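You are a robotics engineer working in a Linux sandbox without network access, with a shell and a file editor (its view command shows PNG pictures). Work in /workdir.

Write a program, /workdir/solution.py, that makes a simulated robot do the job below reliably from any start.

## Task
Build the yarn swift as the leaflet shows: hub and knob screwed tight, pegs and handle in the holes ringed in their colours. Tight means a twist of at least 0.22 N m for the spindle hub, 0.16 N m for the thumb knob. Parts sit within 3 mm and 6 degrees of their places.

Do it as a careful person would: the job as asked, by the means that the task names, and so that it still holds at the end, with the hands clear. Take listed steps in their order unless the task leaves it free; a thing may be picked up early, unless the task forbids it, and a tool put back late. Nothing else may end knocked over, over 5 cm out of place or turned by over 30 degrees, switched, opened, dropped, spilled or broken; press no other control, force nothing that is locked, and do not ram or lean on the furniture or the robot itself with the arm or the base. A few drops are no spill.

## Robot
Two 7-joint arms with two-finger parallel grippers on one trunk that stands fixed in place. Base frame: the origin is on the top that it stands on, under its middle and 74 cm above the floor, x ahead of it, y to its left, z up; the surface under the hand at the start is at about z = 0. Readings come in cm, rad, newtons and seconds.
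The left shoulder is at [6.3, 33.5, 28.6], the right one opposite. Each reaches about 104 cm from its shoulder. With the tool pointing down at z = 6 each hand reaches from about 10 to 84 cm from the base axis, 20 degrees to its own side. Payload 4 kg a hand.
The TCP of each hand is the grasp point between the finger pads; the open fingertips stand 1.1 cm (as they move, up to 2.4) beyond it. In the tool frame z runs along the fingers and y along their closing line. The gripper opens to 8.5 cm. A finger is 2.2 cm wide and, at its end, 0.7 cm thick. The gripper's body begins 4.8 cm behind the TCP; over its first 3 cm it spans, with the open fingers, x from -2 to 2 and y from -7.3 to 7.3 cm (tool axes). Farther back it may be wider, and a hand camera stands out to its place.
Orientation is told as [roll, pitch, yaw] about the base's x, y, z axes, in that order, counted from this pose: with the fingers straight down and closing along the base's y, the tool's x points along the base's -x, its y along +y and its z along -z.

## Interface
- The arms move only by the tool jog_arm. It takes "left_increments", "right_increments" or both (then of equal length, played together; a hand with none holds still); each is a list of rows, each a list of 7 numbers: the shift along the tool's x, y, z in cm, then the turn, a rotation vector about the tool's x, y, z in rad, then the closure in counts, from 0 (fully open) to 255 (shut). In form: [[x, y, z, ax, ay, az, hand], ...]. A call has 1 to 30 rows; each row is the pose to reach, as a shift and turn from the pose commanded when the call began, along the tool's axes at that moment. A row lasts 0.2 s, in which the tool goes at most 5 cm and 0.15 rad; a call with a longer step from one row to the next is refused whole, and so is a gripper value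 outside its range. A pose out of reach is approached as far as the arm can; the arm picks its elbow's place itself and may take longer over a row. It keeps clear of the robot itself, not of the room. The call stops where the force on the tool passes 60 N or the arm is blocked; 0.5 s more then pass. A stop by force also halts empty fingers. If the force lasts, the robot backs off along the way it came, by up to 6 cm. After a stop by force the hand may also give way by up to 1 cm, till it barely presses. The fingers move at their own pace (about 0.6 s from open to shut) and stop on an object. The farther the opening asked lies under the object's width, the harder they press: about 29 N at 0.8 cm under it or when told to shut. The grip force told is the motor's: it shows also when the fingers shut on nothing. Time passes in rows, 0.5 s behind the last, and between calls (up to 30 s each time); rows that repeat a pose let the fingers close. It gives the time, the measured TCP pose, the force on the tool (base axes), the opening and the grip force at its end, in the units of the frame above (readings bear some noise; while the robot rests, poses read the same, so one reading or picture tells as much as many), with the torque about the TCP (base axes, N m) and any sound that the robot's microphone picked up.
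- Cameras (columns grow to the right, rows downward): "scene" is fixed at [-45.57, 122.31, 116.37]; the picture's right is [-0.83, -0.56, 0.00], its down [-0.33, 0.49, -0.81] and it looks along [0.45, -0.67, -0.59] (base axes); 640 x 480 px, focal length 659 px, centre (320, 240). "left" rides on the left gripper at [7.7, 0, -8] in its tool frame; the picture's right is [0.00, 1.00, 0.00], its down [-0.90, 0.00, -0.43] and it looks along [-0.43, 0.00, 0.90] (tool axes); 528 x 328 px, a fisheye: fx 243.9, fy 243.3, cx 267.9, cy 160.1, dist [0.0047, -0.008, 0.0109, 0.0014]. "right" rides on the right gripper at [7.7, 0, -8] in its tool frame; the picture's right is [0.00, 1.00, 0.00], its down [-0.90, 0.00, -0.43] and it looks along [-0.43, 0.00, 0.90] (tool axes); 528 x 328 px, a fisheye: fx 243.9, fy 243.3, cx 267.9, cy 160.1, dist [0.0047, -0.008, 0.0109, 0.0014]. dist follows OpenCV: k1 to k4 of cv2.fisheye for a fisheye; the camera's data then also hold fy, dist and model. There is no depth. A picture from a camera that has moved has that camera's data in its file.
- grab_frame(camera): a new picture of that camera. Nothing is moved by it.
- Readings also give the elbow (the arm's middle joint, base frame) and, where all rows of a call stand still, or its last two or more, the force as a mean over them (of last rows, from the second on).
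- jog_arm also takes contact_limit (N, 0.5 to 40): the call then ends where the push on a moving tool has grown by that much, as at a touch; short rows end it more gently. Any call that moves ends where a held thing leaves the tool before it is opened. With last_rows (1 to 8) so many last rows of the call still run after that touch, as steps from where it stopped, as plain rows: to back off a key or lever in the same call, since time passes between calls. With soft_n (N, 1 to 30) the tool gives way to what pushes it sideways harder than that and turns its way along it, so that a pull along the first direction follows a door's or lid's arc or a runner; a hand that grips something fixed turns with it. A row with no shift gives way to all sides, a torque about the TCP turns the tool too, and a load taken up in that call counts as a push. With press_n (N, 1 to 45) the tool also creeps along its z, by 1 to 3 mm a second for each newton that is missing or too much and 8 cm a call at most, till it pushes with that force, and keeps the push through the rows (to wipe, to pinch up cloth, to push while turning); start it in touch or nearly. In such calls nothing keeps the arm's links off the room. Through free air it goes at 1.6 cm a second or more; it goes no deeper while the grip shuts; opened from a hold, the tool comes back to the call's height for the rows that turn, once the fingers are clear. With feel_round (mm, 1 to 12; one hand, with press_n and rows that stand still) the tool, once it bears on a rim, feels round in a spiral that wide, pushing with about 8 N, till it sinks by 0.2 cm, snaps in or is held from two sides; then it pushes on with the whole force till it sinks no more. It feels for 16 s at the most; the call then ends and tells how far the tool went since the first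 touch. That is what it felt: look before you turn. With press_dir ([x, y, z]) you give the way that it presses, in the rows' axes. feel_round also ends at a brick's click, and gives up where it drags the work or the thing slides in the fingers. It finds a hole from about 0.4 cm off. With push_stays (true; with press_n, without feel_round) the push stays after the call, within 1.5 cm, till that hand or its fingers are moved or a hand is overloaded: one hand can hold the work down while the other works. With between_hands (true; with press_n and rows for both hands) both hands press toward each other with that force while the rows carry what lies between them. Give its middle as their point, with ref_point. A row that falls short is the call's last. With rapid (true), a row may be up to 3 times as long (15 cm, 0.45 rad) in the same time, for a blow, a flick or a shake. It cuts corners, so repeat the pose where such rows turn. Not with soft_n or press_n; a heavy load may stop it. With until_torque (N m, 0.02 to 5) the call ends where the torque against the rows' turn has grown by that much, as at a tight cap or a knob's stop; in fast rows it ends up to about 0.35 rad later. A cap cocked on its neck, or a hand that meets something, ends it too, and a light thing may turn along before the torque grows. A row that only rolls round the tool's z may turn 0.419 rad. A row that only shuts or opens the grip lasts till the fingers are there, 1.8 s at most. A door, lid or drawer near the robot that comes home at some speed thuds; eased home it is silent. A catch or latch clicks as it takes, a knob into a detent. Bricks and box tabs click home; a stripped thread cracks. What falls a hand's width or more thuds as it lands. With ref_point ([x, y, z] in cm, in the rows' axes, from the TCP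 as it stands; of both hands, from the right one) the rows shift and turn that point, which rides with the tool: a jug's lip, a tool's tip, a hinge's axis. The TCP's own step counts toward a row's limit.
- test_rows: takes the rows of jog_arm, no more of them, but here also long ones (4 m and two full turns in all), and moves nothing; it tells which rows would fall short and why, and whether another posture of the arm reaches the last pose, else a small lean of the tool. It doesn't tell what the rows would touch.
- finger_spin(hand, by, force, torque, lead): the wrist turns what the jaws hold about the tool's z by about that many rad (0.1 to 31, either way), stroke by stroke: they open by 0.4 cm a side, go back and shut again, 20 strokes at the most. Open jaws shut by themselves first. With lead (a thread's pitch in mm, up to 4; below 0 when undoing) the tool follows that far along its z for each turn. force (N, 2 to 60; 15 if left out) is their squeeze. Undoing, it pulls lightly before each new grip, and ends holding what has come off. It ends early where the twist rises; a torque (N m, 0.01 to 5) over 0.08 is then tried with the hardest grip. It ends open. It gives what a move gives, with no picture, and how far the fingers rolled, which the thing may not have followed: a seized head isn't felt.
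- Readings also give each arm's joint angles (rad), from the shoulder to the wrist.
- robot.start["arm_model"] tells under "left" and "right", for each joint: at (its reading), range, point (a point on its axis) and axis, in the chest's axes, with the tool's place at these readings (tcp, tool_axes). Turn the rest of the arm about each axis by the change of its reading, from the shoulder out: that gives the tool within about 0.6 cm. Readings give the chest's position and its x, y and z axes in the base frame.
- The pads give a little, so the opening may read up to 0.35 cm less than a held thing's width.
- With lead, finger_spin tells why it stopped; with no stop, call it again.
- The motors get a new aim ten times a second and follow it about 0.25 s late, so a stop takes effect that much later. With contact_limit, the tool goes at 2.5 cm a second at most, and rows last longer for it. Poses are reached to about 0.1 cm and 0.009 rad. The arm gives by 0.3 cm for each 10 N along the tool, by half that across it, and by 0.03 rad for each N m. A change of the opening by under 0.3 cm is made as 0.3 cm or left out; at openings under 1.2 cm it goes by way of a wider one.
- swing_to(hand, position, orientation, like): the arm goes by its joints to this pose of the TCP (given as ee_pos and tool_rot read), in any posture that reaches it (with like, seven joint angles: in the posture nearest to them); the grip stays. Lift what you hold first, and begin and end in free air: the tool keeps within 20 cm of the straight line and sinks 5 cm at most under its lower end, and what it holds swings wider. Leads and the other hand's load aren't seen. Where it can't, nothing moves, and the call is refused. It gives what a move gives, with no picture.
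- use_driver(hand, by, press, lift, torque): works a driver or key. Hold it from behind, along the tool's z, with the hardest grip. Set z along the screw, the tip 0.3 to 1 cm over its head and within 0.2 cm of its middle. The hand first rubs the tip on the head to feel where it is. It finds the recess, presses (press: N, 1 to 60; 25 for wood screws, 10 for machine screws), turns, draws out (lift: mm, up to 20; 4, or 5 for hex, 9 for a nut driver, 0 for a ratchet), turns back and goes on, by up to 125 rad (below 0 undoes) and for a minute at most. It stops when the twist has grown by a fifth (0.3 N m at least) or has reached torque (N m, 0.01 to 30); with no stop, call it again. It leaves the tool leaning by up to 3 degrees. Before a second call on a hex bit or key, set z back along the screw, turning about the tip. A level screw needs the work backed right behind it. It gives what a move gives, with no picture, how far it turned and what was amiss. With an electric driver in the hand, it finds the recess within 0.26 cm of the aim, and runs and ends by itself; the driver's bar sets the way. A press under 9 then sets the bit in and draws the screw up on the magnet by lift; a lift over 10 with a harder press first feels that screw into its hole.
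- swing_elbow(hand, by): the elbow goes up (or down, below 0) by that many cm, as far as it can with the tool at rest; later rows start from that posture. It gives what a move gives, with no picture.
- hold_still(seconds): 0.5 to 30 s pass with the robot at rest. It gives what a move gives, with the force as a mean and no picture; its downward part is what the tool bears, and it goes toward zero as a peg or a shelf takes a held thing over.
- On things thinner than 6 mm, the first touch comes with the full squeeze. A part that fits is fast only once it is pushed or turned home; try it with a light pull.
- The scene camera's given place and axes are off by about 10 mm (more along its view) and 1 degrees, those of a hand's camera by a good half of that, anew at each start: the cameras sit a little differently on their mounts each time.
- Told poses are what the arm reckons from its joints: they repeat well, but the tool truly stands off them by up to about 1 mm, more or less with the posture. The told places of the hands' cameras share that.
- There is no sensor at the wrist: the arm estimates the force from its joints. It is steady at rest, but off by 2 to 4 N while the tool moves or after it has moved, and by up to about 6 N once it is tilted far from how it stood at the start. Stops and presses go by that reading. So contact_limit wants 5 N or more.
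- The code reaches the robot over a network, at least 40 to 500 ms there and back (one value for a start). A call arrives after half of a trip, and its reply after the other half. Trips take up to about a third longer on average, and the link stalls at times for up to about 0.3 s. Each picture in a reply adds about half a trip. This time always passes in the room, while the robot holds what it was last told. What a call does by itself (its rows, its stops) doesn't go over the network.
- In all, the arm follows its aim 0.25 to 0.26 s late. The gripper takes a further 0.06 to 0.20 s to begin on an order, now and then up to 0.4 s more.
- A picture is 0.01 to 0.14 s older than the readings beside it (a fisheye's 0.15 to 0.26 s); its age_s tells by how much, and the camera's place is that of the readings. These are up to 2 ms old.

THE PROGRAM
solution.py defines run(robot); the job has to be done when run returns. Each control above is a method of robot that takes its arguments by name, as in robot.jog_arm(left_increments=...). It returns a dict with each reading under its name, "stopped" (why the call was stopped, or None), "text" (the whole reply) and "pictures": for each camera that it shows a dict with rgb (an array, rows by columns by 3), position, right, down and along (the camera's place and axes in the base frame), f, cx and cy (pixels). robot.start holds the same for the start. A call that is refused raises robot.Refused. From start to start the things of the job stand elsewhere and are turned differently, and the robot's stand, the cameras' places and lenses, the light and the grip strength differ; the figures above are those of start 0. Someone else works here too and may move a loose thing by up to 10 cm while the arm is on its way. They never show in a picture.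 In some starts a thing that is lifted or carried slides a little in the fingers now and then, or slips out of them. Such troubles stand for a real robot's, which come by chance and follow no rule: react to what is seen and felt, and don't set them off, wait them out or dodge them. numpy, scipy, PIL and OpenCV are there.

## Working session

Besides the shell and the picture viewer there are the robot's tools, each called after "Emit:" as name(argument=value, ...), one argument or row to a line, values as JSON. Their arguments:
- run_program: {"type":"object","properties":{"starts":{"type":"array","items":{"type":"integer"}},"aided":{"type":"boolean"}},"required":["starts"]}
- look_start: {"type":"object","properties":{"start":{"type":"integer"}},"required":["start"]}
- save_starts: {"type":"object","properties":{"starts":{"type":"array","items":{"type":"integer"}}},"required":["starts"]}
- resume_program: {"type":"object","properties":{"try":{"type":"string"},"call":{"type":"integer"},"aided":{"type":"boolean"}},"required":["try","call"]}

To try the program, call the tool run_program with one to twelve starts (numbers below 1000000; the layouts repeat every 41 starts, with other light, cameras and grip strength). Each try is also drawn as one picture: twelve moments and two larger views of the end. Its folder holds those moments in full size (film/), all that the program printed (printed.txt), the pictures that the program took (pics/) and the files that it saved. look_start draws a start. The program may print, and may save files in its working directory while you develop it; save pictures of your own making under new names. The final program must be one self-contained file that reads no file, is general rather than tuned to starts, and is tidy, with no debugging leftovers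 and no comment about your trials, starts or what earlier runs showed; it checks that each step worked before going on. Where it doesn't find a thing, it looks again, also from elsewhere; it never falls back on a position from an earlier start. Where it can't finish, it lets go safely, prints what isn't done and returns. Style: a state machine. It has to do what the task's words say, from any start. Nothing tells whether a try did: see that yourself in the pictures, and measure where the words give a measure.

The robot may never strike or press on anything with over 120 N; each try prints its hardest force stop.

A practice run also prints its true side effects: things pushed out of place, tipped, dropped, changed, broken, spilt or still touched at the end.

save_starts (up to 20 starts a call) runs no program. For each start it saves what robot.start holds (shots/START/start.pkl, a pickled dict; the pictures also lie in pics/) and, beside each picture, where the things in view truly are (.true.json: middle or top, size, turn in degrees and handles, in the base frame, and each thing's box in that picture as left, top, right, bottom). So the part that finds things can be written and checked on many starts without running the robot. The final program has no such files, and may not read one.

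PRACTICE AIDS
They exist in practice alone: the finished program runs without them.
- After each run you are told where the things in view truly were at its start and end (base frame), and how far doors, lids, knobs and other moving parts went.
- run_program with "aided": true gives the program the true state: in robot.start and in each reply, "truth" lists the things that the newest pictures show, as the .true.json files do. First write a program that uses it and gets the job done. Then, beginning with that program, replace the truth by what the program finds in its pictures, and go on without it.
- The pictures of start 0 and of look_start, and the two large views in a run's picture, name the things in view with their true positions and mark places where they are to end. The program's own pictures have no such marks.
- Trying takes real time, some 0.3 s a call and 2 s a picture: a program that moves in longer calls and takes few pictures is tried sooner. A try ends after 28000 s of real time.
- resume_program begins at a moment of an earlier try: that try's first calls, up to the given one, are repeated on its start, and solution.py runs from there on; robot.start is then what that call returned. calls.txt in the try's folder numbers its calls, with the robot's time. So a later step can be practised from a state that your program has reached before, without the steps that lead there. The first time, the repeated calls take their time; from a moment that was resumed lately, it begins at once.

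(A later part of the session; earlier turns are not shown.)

View /workdir/dev/a.png

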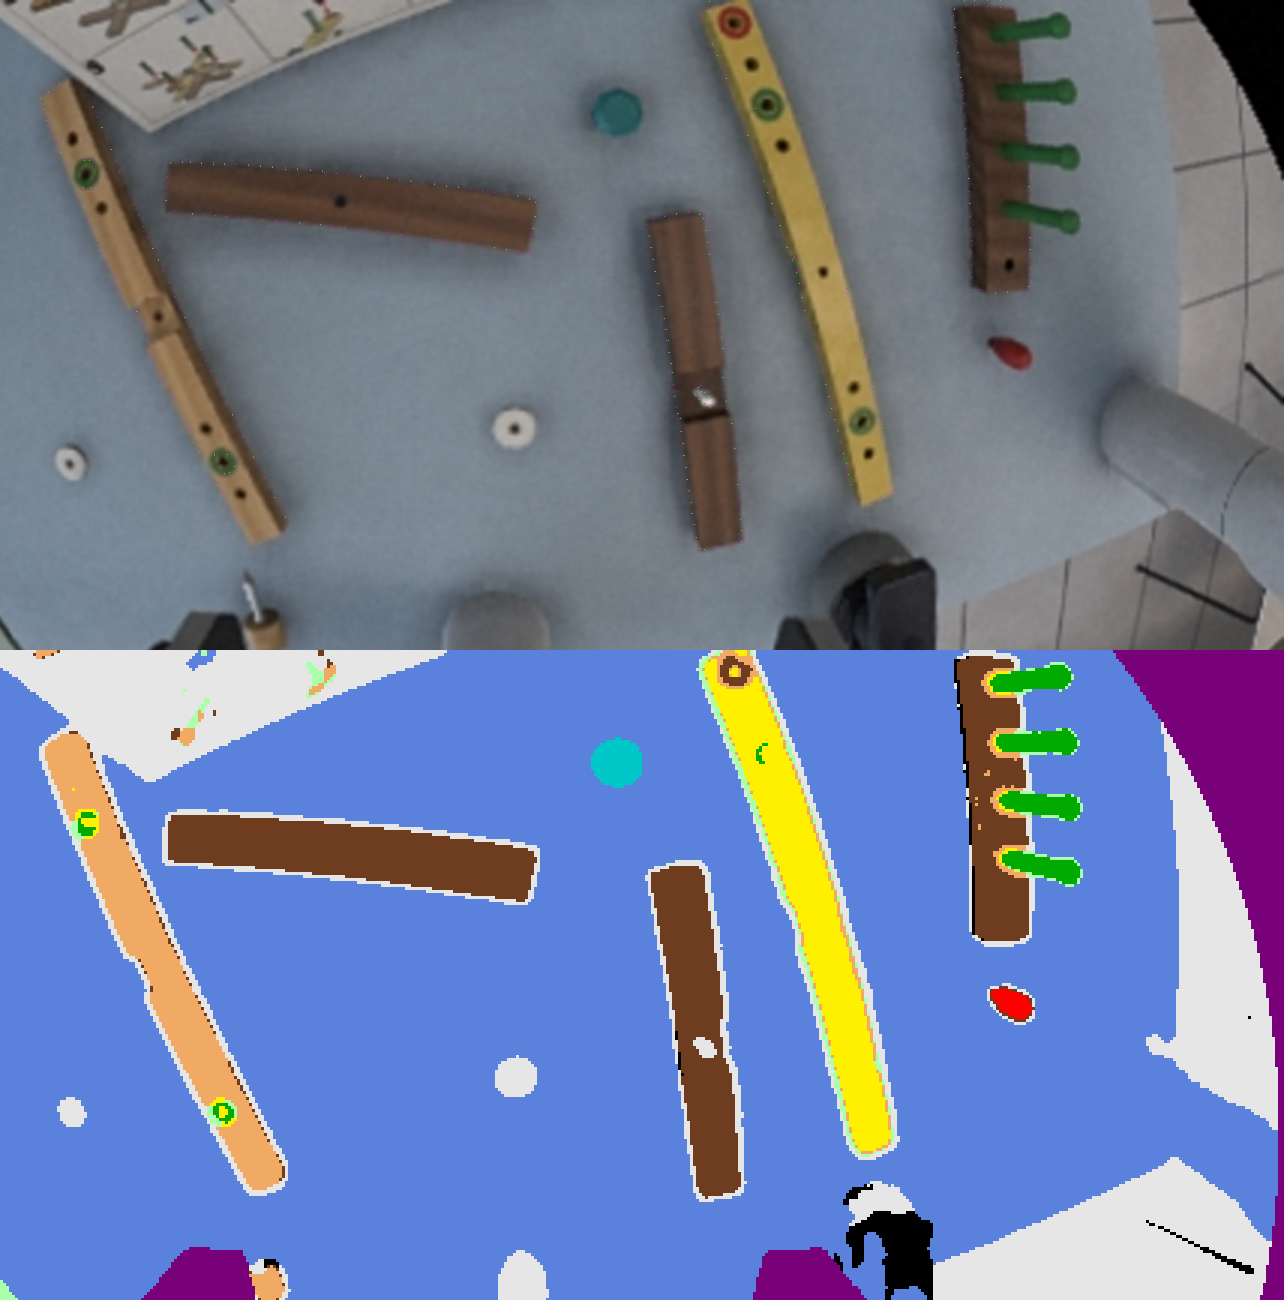

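```bash
cd /workdir; ls; ls src dev runs | head -100; cat src/a_head.py src/b_shapes.py
```

```text
dev
pics
runs
shots
solution.py
src
start0
dev:
a.png
b.png
cam.py
dv.py
e1.py
e10.py
e11.py
e2.py
e3.py
e4.py
e5.py
e6.py
e7.py
e8.py
e9.py
l.png
last.sh
lay.py
lay0.png
lay12.png
lay24.png
m1.py
m2.py
mont.py
s1.py
sc.png
t1.py
t2.py
t3.py
t4.py
t5.py
t6.py
tints.pkl
xlib.py

runs:
003_start0
004_start0
005_start0
006_start0
007_start0
008_start0
009_start0
010_start0
011_start0
012_start0
013_start0
014_start0
015_start0
015_start11
015_start15
015_start2
015_start22
015_start8
016_start15
016_start2
016_start8
017_start11
017_start13
017_start15
017_start2
017_start20
017_start22
017_start23
017_start24
017_start3
017_start4
017_start7
017_start8

src:
a_head.py
b_shapes.py
c_vision.py
d_find.py
"""Builds the yarn swift.

A state machine (class Builder) surveys the table with the hand cameras, calibrates them, chooses a
building site and then fetches, fits and checks one part after the other in the leaflet's order.
Lengths are in cm, angles in rad, forces in N and torques in N m; poses are 4 x 4 matrices in the base frame.
"""
import itertools

import cv2
import numpy as np
from scipy.spatial.transform import Rotation

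deg = np.radians
UP = np.array([0.0, 0.0, 1.0])
TOOL_DOWN = np.diag([-1.0, 1.0, -1.0])


class Trouble(Exception):
    """A step did not go as planned; the state machine looks again and retries."""


# ---------------------------------------------------------------- poses

def turn(vector):
    return Rotation.from_rotvec(vector).as_matrix()


def rotvec(matrix):
    return Rotation.from_matrix(matrix[:3, :3]).as_rotvec()


def pose(position=(0, 0, 0), rotation=np.eye(3)):
    T = np.eye(4)
    T[:3, :3], T[:3, 3] = rotation, position
    return T


def flat_pose(x, y, z=0.0, yaw=0.0):
    c, s = np.cos(yaw), np.sin(yaw)
    return np.array([[c, -s, 0, x], [s, c, 0, y], [0, 0, 1, z], [0, 0, 0, 1.0]])


def inverse(T):
    return pose(-T[:3, :3].T @ T[:3, 3], T[:3, :3].T)


def shifted(T, offset):
    return pose(T[:3, 3] + offset, T[:3, :3])


def apply(T, points):
    return points @ T[:3, :3].T + T[:3, 3]


def heading(angle):
    return np.array([np.cos(angle), np.sin(angle), 0.0])


def azimuth(vector):
    return np.arctan2(vector[1], vector[0])


def wrap(angle, period=2 * np.pi):
    return (angle + period / 2) % period - period / 2


def norm(vector):
    return np.linalg.norm(vector, axis=-1)


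def tool_pose(position, yaw, lean=0.0, bank=0.0):
    """The tool pointing down, its camera looking along yaw; lean > 0 lays the hand over away from its camera."""
    return pose(position, turn(UP * yaw) @ turn([bank, lean, 0]) @ TOOL_DOWN)


def tool_angles(T):
    """Yaw, lean and bank of a tool pose: the inverse of tool_pose."""
    M = T[:3, :3] @ TOOL_DOWN
    axis = np.cross(M[2], UP)
    swing = axis * np.arctan2(norm(axis), M[2, 2]) / max(norm(axis), 1e-9)
    return azimuth((M @ turn(-swing))[:, 0]), swing[1], swing[0]


# ---------------------------------------------------------------- shapes

BLUE, BROWN, TAN, YELLOW, GREEN, TEAL, RED, GREY, DARK, MINT, STEEL, HIDDEN, NOTHING = range(13)


class Solid:
    """A convex piece of one colour, spanned between two polygons of equal corner count."""

    def __init__(self, bottom, top, colour):
        n = len(bottom)
        self.colour = colour
        self.corners = np.vstack([bottom, top]).astype(float)
        self.low, self.high = self.corners.min(0), self.corners.max(0)
        self.centre = (self.low + self.high) / 2
        self.radius = norm(self.corners - self.centre).max()
        i, j = np.arange(n), (np.arange(n) + 1) % n
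        faces = np.vstack([np.c_[i, j, j + n], [[0, 1, 2], [n, n + 1, n + 2]]])
        a, b, c = (self.corners[faces[:, k]] for k in range(3))
        normals = np.cross(b - a, c - a)
        normals *= (np.sign(np.sum(normals * (a - self.centre), 1)) / norm(normals))[:, None]
        self.normals, self.offsets = normals, np.sum(normals * a, 1)
        self.edges = np.vstack([np.c_[i, j], np.c_[i + n, j + n], np.c_[j, j + n]])
        self.edge_faces = np.vstack([np.c_[i, np.full(n, n)], np.c_[i, np.full(n, n + 1)], np.c_[i, j]])
        self.is_mark = (self.high - self.low).min() < 0.05

    def hit(self, origin, rays):
        """How far along each unit ray the solid begins; inf where the ray misses it."""
        distance = np.full(len(rays), np.inf)
        to_centre = self.centre - origin
        near = np.flatnonzero(to_centre @ to_centre - np.maximum(rays @ to_centre, 0) ** 2 < self.radius ** 2)
        if len(near):
            slope = rays[near] @ self.normals.T
            t = (self.offsets - self.normals @ origin) / np.where(np.abs(slope) < 1e-9, 1e-9, slope)
            enter = np.where(slope <= -1e-9, t, -np.inf).max(1)
            leave = np.where(slope > -1e-9, t, np.inf).min(1)
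            distance[near] = np.where((enter < leave) & (enter > 0), enter, np.inf)
        return distance

    def outline(self, eye, spacing):
        """Points on the silhouette as seen from eye, an angle of spacing apart, with their outward directions."""
        front = self.normals @ eye > self.offsets
        edges = self.edges[front[self.edge_faces[:, 0]] != front[self.edge_faces[:, 1]]]
        start, along = self.corners[edges[:, 0]], self.corners[edges[:, 1]] - self.corners[edges[:, 0]]
        sight = start + along / 2 - eye
        seen_length = np.cumsum(norm(np.cross(along, sight)) / norm(sight) ** 2)
        if not len(edges):
            return start, along
        steps = np.interp(np.arange(spacing / 2, seen_length[-1], spacing), np.r_[0, seen_length], np.arange(len(edges) + 1))
        index = steps.astype(int)
        points = start[index] + along[index] * (steps - index)[:, None]
        outward = np.cross(along[index], points - eye)
        return points, outward * (np.sign(np.sum(outward * (points - self.centre), 1)) / norm(outward))[:, None]

    def skin(self, spacing):
        """Points all over the surface, about spacing apart."""
        axes = [np.linspace(a, b, int((b - a) / spacing) + 2) for a, b in zip(self.low, self.high)]
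        points = np.stack(np.meshgrid(*axes), -1).reshape(-1, 3)
        height = points @ self.normals.T - self.offsets
        face, outside = height.argmax(1), height.max(1)
        return (points - self.normals[face] * outside[:, None])[np.abs(outside) < 0.55 * spacing]


def box(x, y, z, colour):
    square = [(x[0], y[0]), (x[1], y[0]), (x[1], y[1]), (x[0], y[1])]
    return Solid(np.c_[square, [z[0]] * 4], np.c_[square, [z[1]] * 4], colour)


def turned(profile, colour, x=0.0, sides=24):
    """The solids of a turned shape, given as (height, radius) pairs, about an upright axis through x."""
    angles = (np.arange(sides) + 0.5) * 2 * np.pi / sides
    rims = [np.c_[x + r * np.cos(angles), r * np.sin(angles), np.full(sides, z)] for z, r in profile]
    return [Solid(a, b, colour) for a, b in zip(rims, rims[1:]) if b[0, 2] != a[0, 2]]


def mark(x, z, radius, colour, layer=1):
    """A painted disc, or the mouth of a hole, on a level face; a negative layer puts it on an underside."""
    return turned([(z, radius), (z + 0.004 * layer, radius)], colour, x)


def notched_bar(length, width, height, notch_up, colour):
    y, gap = (-width / 2, width / 2), width / 2 + 0.05
    web = (0, height / 2) if notch_up else (height / 2, height)
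    return [box((-length / 2, -gap), y, (0, height), colour), box((gap, length / 2), y, (0, height), colour),
            box((-gap, gap), y, web, colour)]


def swift_arm(notch_up, colour):
    solids = notched_bar(40, 3, ARM_HEIGHT, notch_up, colour) + mark(0, 1.1 if notch_up else ARM_HEIGHT, 0.41, DARK)
    solids += mark(0, 0 if notch_up else 1.1, 0.41, DARK, -1)
    for side in (-1, 1):
        solids += mark(side * PEG_HOLE, ARM_HEIGHT, 1.17, GREEN) + mark(side * PEG_HOLE, ARM_HEIGHT, 0.6, colour, 2)
        for x in (9.5, PEG_HOLE, 15.5):
            solids += mark(side * x, ARM_HEIGHT, 0.5, DARK, 3)
    return solids


class Shape:
    """What one kind of thing looks like. Its origin is the middle of its underside; a bar lies along x."""

    def __init__(self, solids, is_turned=False, skin_spacing=0.6):
        self.solids, self.is_turned = solids, is_turned
        self.colour = solids[0].colour
        self.bulk = [solid for solid in solids if not solid.is_mark]
        self.corners = np.vstack([solid.corners for solid in self.bulk])
        self.size = np.ptp(self.corners, axis=0)
        self.middle = self.corners.min(0) + self.size / 2
        self.cloud = np.vstack([solid.skin(skin_spacing) for solid in self.bulk])
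        self.boxes = np.array([[solid.low, solid.high] for solid in self.bulk])


FOOT_HEIGHT, HUB_HEIGHT, RING_HEIGHT, ARM_HEIGHT = 2.7, 3.0, 0.8, 2.2
STUD_TOP, SPINDLE_LENGTH, TENON = 4.1, 8.0, 1.3
PEG_HOLE, HANDLE_HOLE, BLOCK_HOLES, BLOCK_HEIGHT = 12.5, 18.5, (-9.0, -4.5, 0.0, 4.5, 9.0), 2.4

SHAPES = {
    "studded foot bar": Shape(notched_bar(26, 3.6, FOOT_HEIGHT, True, BROWN) + turned([(1.35, 0.38), (STUD_TOP, 0.38)], STEEL)),
    "cross foot bar": Shape(notched_bar(26, 3.6, FOOT_HEIGHT, False, BROWN) + mark(0, FOOT_HEIGHT, 0.43, DARK)
                            + mark(0, 1.35, 0.43, DARK, -1)),
    "lower arm": Shape(swift_arm(True, TAN)),
    "upper arm": Shape(swift_arm(False, YELLOW) + mark(HANDLE_HOLE, ARM_HEIGHT, 1.17, RED)
                       + mark(HANDLE_HOLE, ARM_HEIGHT, 0.6, YELLOW, 2) + mark(HANDLE_HOLE, ARM_HEIGHT, 0.5, DARK, 3)),
    "spindle hub": Shape(turned([(0, 1.79), (HUB_HEIGHT, 1.79)], TAN) + mark(0, 0, 0.43, DARK, -1)
                         + turned([(HUB_HEIGHT, 0.37), (SPINDLE_LENGTH, 0.37)], STEEL), True),
    "bearing ring": Shape(turned([(0, 1.55), (RING_HEIGHT, 1.55)], GREY) + mark(0, RING_HEIGHT, 0.42, DARK)
                          + mark(0, 0, 0.42, DARK, -1), True),
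    "thumb knob": Shape(turned([(0, 1.84), (1.8, 1.84), (2.3, 1.4)], TEAL, sides=8) + mark(0, 0, 0.43, DARK, -1), True),
    "skein peg": Shape(turned([(0, 0.45), (TENON, 0.45), (TENON, 0.7), (8.2, 0.7), (8.6, 0.9), (9.1, 0.9), (9.4, 0.5)], GREEN), True),
    "winding handle": Shape(turned([(0, 0.45), (TENON, 0.45), (TENON, 0.7), (2.5, 0.85), (3.7, 1.1), (4.8, 0.95), (5.3, 0.5)], RED), True),
    "peg block": Shape([box((-11.2, 11.2), (-2.2, 2.2), (0, BLOCK_HEIGHT), BROWN)]
                       + [solid for x in BLOCK_HOLES for solid in mark(x, BLOCK_HEIGHT, 0.5, DARK)]),
    "leaflet": Shape([Solid([(-9.65, -21, 0), (9.65, -21, 0), (9.65, 21, 0), (-9.65, 21, 0)],
                            [(3.2, -21, 26.5), (4.0, -21, 26.5), (4.0, 21, 26.5), (3.2, 21, 26.5)], GREY)], skin_spacing=1.5),
    "arm base": Shape(turned([(0, 4.7), (22, 4.7), (24, 5.6), (36, 5.6)], GREY, sides=16), True, skin_spacing=1.5),
    "trunk": Shape(turned([(0, 5.2), (8, 5.2)], GREY, sides=16) + [box((-14, 4.5), (-4.5, 4.5), (7.5, 10.5), DARK),
                                                                   box((-14, 2), (-3, 3), (10.5, 40), DARK)], skin_spacing=1.5),
}


def fingertip(opening):
    """How far the fingertips stand beyond the TCP."""
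    return np.interp(opening, [1.7, 3.25, 4.4, 5.9, 7.3, 8.5], [2.41, 2.34, 2.19, 1.9, 1.55, 1.12])


def gripper_boxes(opening):
    """The gripper, its camera and the wrist as boxes (low and high corner) in the tool frame."""
    half, tip = opening / 2, fingertip(opening)
    finger = [[(-1.1, half, tip - 0.8), (1.1, half + 0.75, tip)],
              [(-1.1, half, tip - 4.0), (1.1, half + 1.4, tip - 0.6)],
              [(-1.9, half - 0.2, tip - 6.0), (1.9, half + 3.0, tip - 3.9)],
              [(-1.9, half / 2, -6.5), (1.9, min(7.3, half + 4.7), tip - 5.5)]]
    mirrored = [[(x0, -y1, z0), (x1, -y0, z1)] for (x0, y0, z0), (x1, y1, z1) in finger]
    body = [[(-2.0, -7.3, -10.0), (2.0, 7.3, -4.8)], [(-3.8, -4.3, -16.0), (3.8, 4.3, -7.8)],
            [(3.0, -2.2, -13.0), (10.0, 2.2, -7.4)], [(-4.7, -4.9, -36.0), (9.0, 4.9, -14.0)]]
    return np.array(finger + mirrored + body)


def finger_solids(opening):
    """What the hand's own camera sees of the gripper, in the tool frame."""
    def level(side, x, inner, outer, z):
        return [(-x, side * inner, z), (x, side * inner, z), (x, side * outer, z), (-x, side * outer, z)]

    half, tip = opening / 2, fingertip(opening)
    pieces = [((1.13, half - 0.03, half + 0.9, tip), (1.13, half - 0.03, half + 1.5, tip - 3.9)),
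              ((1.95, half - 0.05, half + 1.3, tip - 4.1), (1.95, 0.4 + half / 5, 2.2 + half / 4, -7.2)),
              ((1.3, half + 0.5, half + 2.9, tip - 4.0), (1.3, 3.0, 7.0, -7.0))]
    return [box((-1.6, 1.6), (-3.0, 3.0), (-7.0, -4.8), HIDDEN)] + [
        Solid(level(side, *low), level(side, *high), HIDDEN) for side in (-1, 1) for low, high in pieces]


def cast(eye, rays, bodies):
    """Distance, colour and solid (as its id) of what each unit ray meets first; bodies are (solids, pose) pairs."""
    distance, colour, which = np.full(len(rays), np.inf), np.full(len(rays), NOTHING), np.zeros(len(rays), np.int64)
    for solids, T in bodies:
        origin, local_rays = (eye - T[:3, 3]) @ T[:3, :3], rays @ T[:3, :3]
        for solid in solids:
            t = solid.hit(origin, local_rays)
            nearer = t < distance
            distance[nearer], colour[nearer], which[nearer] = t[nearer], solid.colour, id(solid)
    return distance, colour, which
```

```bash
cd /workdir; cat src/c_vision.py
```

```text
# ---------------------------------------------------------------- pictures

# Each colour's tint (log red/green, log blue/green) runs from a washed-out to a full one, and its log brightness
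# lies in a range; all are counted from the table top's.
PALETTE = {
    BLUE: ((-0.02, 0.02), (0.01, -0.01), (-1.1, 0.4)),
    GREY: ((0.085, -0.07), (0.14, -0.14), (-0.7, 1.0)),
    DARK: ((0.06, -0.03), (0.16, -0.12), (-9.0, -0.95)),
    MINT: ((0.02, -0.17), (0.04, -0.24), (-0.2, 1.0)),
    BROWN: ((0.24, -0.14), (0.43, -0.37), (-9.0, -0.35)),
    TAN: ((0.25, -0.31), (0.35, -0.49), (-1.1, 0.4)),
    YELLOW: ((0.215, -0.53), (0.28, -0.9), (-1.5, 0.4)),
    GREEN: ((-0.2, -0.32), (-0.6, -0.68), (-9.0, -0.3)),
    TEAL: ((-0.35, -0.05), (-1.0, -0.02), (-9.0, -0.3)),
    RED: ((0.6, -0.03), (1.3, -0.15), (-9.0, -0.3)),
}

# LOOKS_LIKE[colour, label]: a surface of that colour may get that label in a picture.
LOOKS_LIKE = np.eye(NOTHING + 1, dtype=bool)
LOOKS_LIKE[STEEL, [GREY, DARK]] = True


def sample(image, pixels, interpolation=cv2.INTER_LINEAR, outside=0):
    """The image's values at a two-dimensional array of pixels."""
    return cv2.remap(image, pixels.astype(np.float32), None, interpolation, borderValue=outside)


class View:
    """One picture of a hand camera, with each pixel labelled by its colour."""

    def __init__(self, picture, hand):
        self.hand = hand
        self.told_camera = camera_pose(picture)
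        self.tool = self.told_camera @ inverse(hand.told_mount)
        self.focal = np.array([picture["f"], picture["fy"]])
        self.centre = np.array([picture["cx"], picture["cy"]])
        self.distortion = np.r_[np.array(picture["dist"])[::-1], 1.0]
        self.rgb = np.asarray(picture["rgb"], np.float32)
        self.fingers = (finger_solids(hand.opening), self.tool)
        red, green, blue = np.log(cv2.GaussianBlur(self.rgb, (0, 0), 0.8) + 5).transpose(2, 0, 1)
        self.tints = np.dstack([red - green, blue - green, (red + green + blue) / 3])
        rows, columns = np.indices(red.shape)
        self.in_lens = np.hypot(columns - self.centre[0], rows - self.centre[1]) < 258
        self.labels = None

    @property
    def camera(self):
        return self.told_camera @ self.hand.correction

    @property
    def eye(self):
        return self.camera[:3, 3]

    def project(self, points, camera=None):
        local = apply(inverse(self.camera if camera is None else camera), points)
        radius = np.maximum(np.hypot(local[..., 0], local[..., 1]), 1e-9)
        angle = np.arctan2(radius, local[..., 2])
        scale = angle * np.polyval(self.distortion, np.minimum(angle, 1.3) ** 2) / radius
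        return local[..., :2] * scale[..., None] * self.focal + self.centre

    def table_tints(self):
        """The tints seen in front of the robot, where most of the picture is table top."""
        x, y = np.meshgrid(np.arange(10, 46, 0.5), np.arange(-25, 25, 0.5))
        pixels = self.project(np.dstack([x, y, 0 * x]))
        seen = sample(self.unhidden([self.fingers]).astype(np.uint8), pixels, cv2.INTER_NEAREST) > 0
        return sample(self.tints, pixels)[seen]

    def label(self):
        """Label the pixels, taking the table top as the measure of colour cast and of brightness."""
        self.tints[..., :2] -= self.hand.table_tint
        clear = self.unhidden([self.fingers])
        brightness = self.tints[..., 2]
        table = (clear & (norm(self.tints[..., :2]) < 0.05)).astype(np.float32)
        usual = np.percentile(brightness[table > 0 if table.sum() > 500 else clear], 60)
        table *= np.abs(brightness - usual) < 0.5
        total, weight = (cv2.blur(cv2.blur(a, (91, 91)), (91, 91)) for a in (table * brightness, table))
        brightness -= (total + 0.05 * usual) / (weight + 0.05)
        distances = []
        for pale, full, levels in PALETTE.values():
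            (da, db), a, b = np.subtract(full, pale).tolist(), self.tints[..., 0] - pale[0], self.tints[..., 1] - pale[1]
            share = np.clip((a * da + b * db) / (da * da + db * db), 0, 1)
            distances.append((a - share * da) ** 2 + (b - share * db) ** 2 + (0.2 * (brightness - np.clip(brightness, *levels))) ** 2)
        self.labels = np.where(clear, np.array(list(PALETTE))[np.argmin(distances, 0)], HIDDEN).astype(np.uint8)
        return self

    def unhidden(self, bodies):
        """The pixels that none of the bodies covers."""
        covered = np.zeros(self.in_lens.shape, np.uint8)
        for solids, T in bodies:
            eye = apply(inverse(T), self.eye)
            for solid in solids:
                pixels = self.project(apply(T, solid.outline(eye, 0.01)[0]))
                if len(pixels) > 2 and not solid.is_mark:
                    around = pixels - pixels.mean(0)
                    cv2.fillPoly(covered, [pixels[np.argsort(np.arctan2(*around.T))].round().astype(np.int32)], 1)
        return self.in_lens & (cv2.dilate(covered, np.ones((3, 3), np.uint8)) == 0)

    def labels_at(self, pixels):
        return sample(self.labels, pixels, cv2.INTER_NEAREST, HIDDEN)

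    def meets(self, points, bodies):
        """Colour and solid of what the sight lines through the points meet first."""
        rays = points - self.eye
        return cast(self.eye, rays / norm(rays)[:, None], bodies + [self.fingers])


def camera_pose(picture):
    axes = np.array([picture["right"], picture["down"], picture["along"]], float).T
    return pose(picture["position"], Rotation.from_matrix(axes).as_matrix())


def table_tint(views):
    """The tint of the table top in one camera's pictures: the densest cluster among the bluer tints."""
    tints = np.vstack([view.table_tints() for view in views])[:, :2]
    blueness = tints[:, 1] - tints[:, 0]
    tint = np.median(tints[blueness >= np.median(blueness)], 0)
    for _ in range(5):
        tint = tints[norm(tints - tint) < 0.05].mean(0)
    return tint


# ---------------------------------------------------------------- fitting shapes to pictures

class Outline:
    """The visible outline of one part in one view, and where the picture shows it."""

    def __init__(self, view, part, others, reach):
        self.view, self.part = view, part
        self.points, self.normals, self.found = np.zeros((0, 3)), np.zeros((0, 2)), np.zeros((0, 2))
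        points, outward, colours, self.expected = self.visible(others)
        if not self.expected:
            return
        pixels = view.project(points)
        normals = view.project(points + 0.01 * outward) - pixels
        scale = norm(normals) / 0.01
        normals /= norm(normals)[:, None]
        offset, valid, self.expected = self.search(pixels, normals, colours, np.maximum(reach * scale, 2.5))
        self.points = apply(inverse(part.pose), points[valid])
        self.normals, self.found = normals[valid], (pixels + offset[:, None] * normals)[valid]

    def visible(self, others):
        """Outline points that nothing covers and that have another colour beyond them."""
        view, part = self.view, self.part
        eye = apply(inverse(part.pose), view.eye)
        pieces = [(solid, *solid.outline(eye, 0.008 if solid.radius < 2 else 0.016)) for solid in part.shape.solids
                  if solid.radius / norm(solid.centre - eye) > 0.016]
        if not pieces:
            return None, None, None, 0
        points = apply(part.pose, np.vstack([p for _, p, _ in pieces]))
        outward = np.vstack([o for _, _, o in pieces]) @ part.pose[:3, :3].T
        colours, solids = (np.concatenate([np.full(len(p), f(solid)) for solid, p, _ in pieces]) for f in (lambda s: s.colour, id))
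        keep = view.labels_at(view.project(points)[None])[0] != HIDDEN if len(points) else np.zeros(0, bool)
        points, outward, colours, solids = points[keep], outward[keep], colours[keep], solids[keep]
        pixel = outward * norm(points - view.eye)[:, None] / view.focal[0]
        probes = np.vstack([points + k * pixel for k in (-2, -0.3, 0.7, 2.5)])
        distance, seen, met = (a.reshape(4, -1) for a in view.meets(probes, [part.body] + [other.body for other in others]))
        keep = ((met[1] == solids) & (seen[0] == colours) & (seen[2] != colours) & (seen[3] == seen[2]) & (seen[2] != HIDDEN)
                & (distance[2] > distance[1] - 0.3))
        return points[keep], outward[keep], colours[keep], int(keep.sum())

    def search(self, pixels, normals, colours, reach):
        """Along each normal: the offset at which the colour ends, first by the labels, then to a part of a pixel."""
        view = self.view
        span = np.ceil(min(reach.max(), 40)) + 3
        steps = np.arange(-span, span + 1)
        line = pixels[:, None] + steps[:, None] * normals[:, None]
        labels = view.labels_at(line)
        inside = np.where((colours == DARK)[:, None], -sample(view.tints, line)[..., 2] / 0.4, LOOKS_LIKE[colours[:, None], labels])
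        step = sum(inside[:, 2 - k:-3 - k] - inside[:, 3 + k:inside.shape[1] - 2 + k] for k in range(3)) / 3
        middle = steps[2:-3] + 0.5
        step = np.minimum(step, 1.5) * (np.abs(middle) <= reach[:, None]) * (labels[:, 5:] != HIDDEN) * (labels[:, :-5] != HIDDEN)
        best = (step * (1 - 0.3 * np.abs(middle) / reach[:, None])).argmax(1)
        valid = step[np.arange(len(best)), best] > 0.5
        expected = int((labels[:, int(span) - 3:int(span) + 4] != HIDDEN).all(1).sum())
        offset = middle[best]
        fine = np.arange(-3.5, 3.6, 0.5)
        along = np.c_[-normals[:, 1], normals[:, 0]]
        for _ in range(2):
            line = pixels[:, None] + (offset[:, None] + fine)[..., None] * normals[:, None]
            profile = sum(sample(view.rgb, line + k * along[:, None]) for k in (-1, 0, 1))
            inner, outer = profile[:, :3].mean(1), profile[:, -3:].mean(1)
            contrast = outer - inner
            hue = outer - inner * (np.sum(outer * inner, 1) / (np.sum(inner * inner, 1) + 1))[:, None]
            contrast = np.where((norm(hue) > HUE * norm(contrast))[:, None], hue, contrast)
            slope = np.maximum(np.diff(np.sum(profile * contrast[:, None], 2), axis=1), 0) ** 2 + 1e-9
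            slope *= np.exp(-(fine[1:] - 0.25) ** 2 / 12)
            offset = offset + np.sum(slope * (fine[1:] - 0.25), 1) / slope.sum(1)
        return offset, valid, expected

    def errors(self, part_pose, camera):
        """The distances, in pixels, between the projected outline and the one in the picture."""
        return np.sum((self.view.project(apply(part_pose, self.points), camera) - self.found) * self.normals, 1)

    def matched(self, tolerance=1.5):
        return int(np.sum(np.abs(self.errors(self.part.pose, self.view.camera)) < tolerance))

HUE=0.25
def motion(values):
    return pose(values[:3], turn(values[3:]))


def adjust(outlines_at, groups, reaches):
    """Least squares on outlines, searched within each of the reaches in turn.

    A group is (things, frame, spread): parts that move as one about the frame, or one hand whose camera is corrected;
    spread is how far each of the six shifts and turns is expected to go, 0 for not at all. Returns the last outlines.
    """
    spread = np.array([s for _, _, s in groups], float)
    free = np.argwhere(spread > 0)
    total = np.zeros_like(spread)
    for reach in reaches:
        outlines = outlines_at(reach)
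        used = [outline for outline in outlines if len(outline.points)]
        for softness in (2.0, 1.0, 0.5) if used else ():
            errors = [outline.errors(outline.part.pose, outline.view.camera) for outline in used]
            slopes = np.zeros((len(free), sum(map(len, errors))))
            for row, (g, k) in zip(slopes, free):
                things, frame, _ = groups[g]
                nudge, start = motion(np.eye(6)[k] * 1e-4), 0
                for outline, error in zip(used, errors):
                    if outline.part in things:
                        moved = outline.errors(frame @ nudge @ inverse(frame) @ outline.part.pose, outline.view.camera)
                    else:
                        moved = outline.errors(outline.part.pose, outline.view.camera @ nudge) if outline.view.hand in things else error
                    row[start:start + len(error)] = (moved - error) / 1e-4
                    start += len(error)
            errors = np.concatenate(errors)
            weights = 0.3 / (1 + (errors / (softness * max(1.0, np.median(np.abs(errors)) * 2))) ** 2)
            stiffness = spread[spread > 0] ** -2.0
            step = np.zeros_like(spread)
            step[spread > 0] = -np.linalg.solve(slopes * weights @ slopes.T + np.diag(stiffness),
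                                                slopes * weights @ errors + stiffness * total[spread > 0])
            total += step
            for (things, frame, _), values in zip(groups, step):
                for thing in things:
                    if frame is None:
                        thing.correction = thing.correction @ motion(values)
                    else:
                        thing.pose = frame @ motion(values) @ inverse(frame) @ thing.pose
    return outlines


class Part:
    """One thing on the table; pose is None while its place isn't known."""

    def __init__(self, name, T=None):
        self.name, self.shape, self.pose = name, SHAPES[name], T

    @property
    def body(self):
        return self.shape.solids, self.pose

    @property
    def middle(self):
        return apply(self.pose, self.shape.middle)

    @property
    def cloud(self):
        return apply(self.pose, self.shape.cloud)

    @property
    def yaw(self):
        return azimuth(self.pose[:, 0])

    @property
    def upright(self):
        return self.pose[2, 2] > 0.95
```

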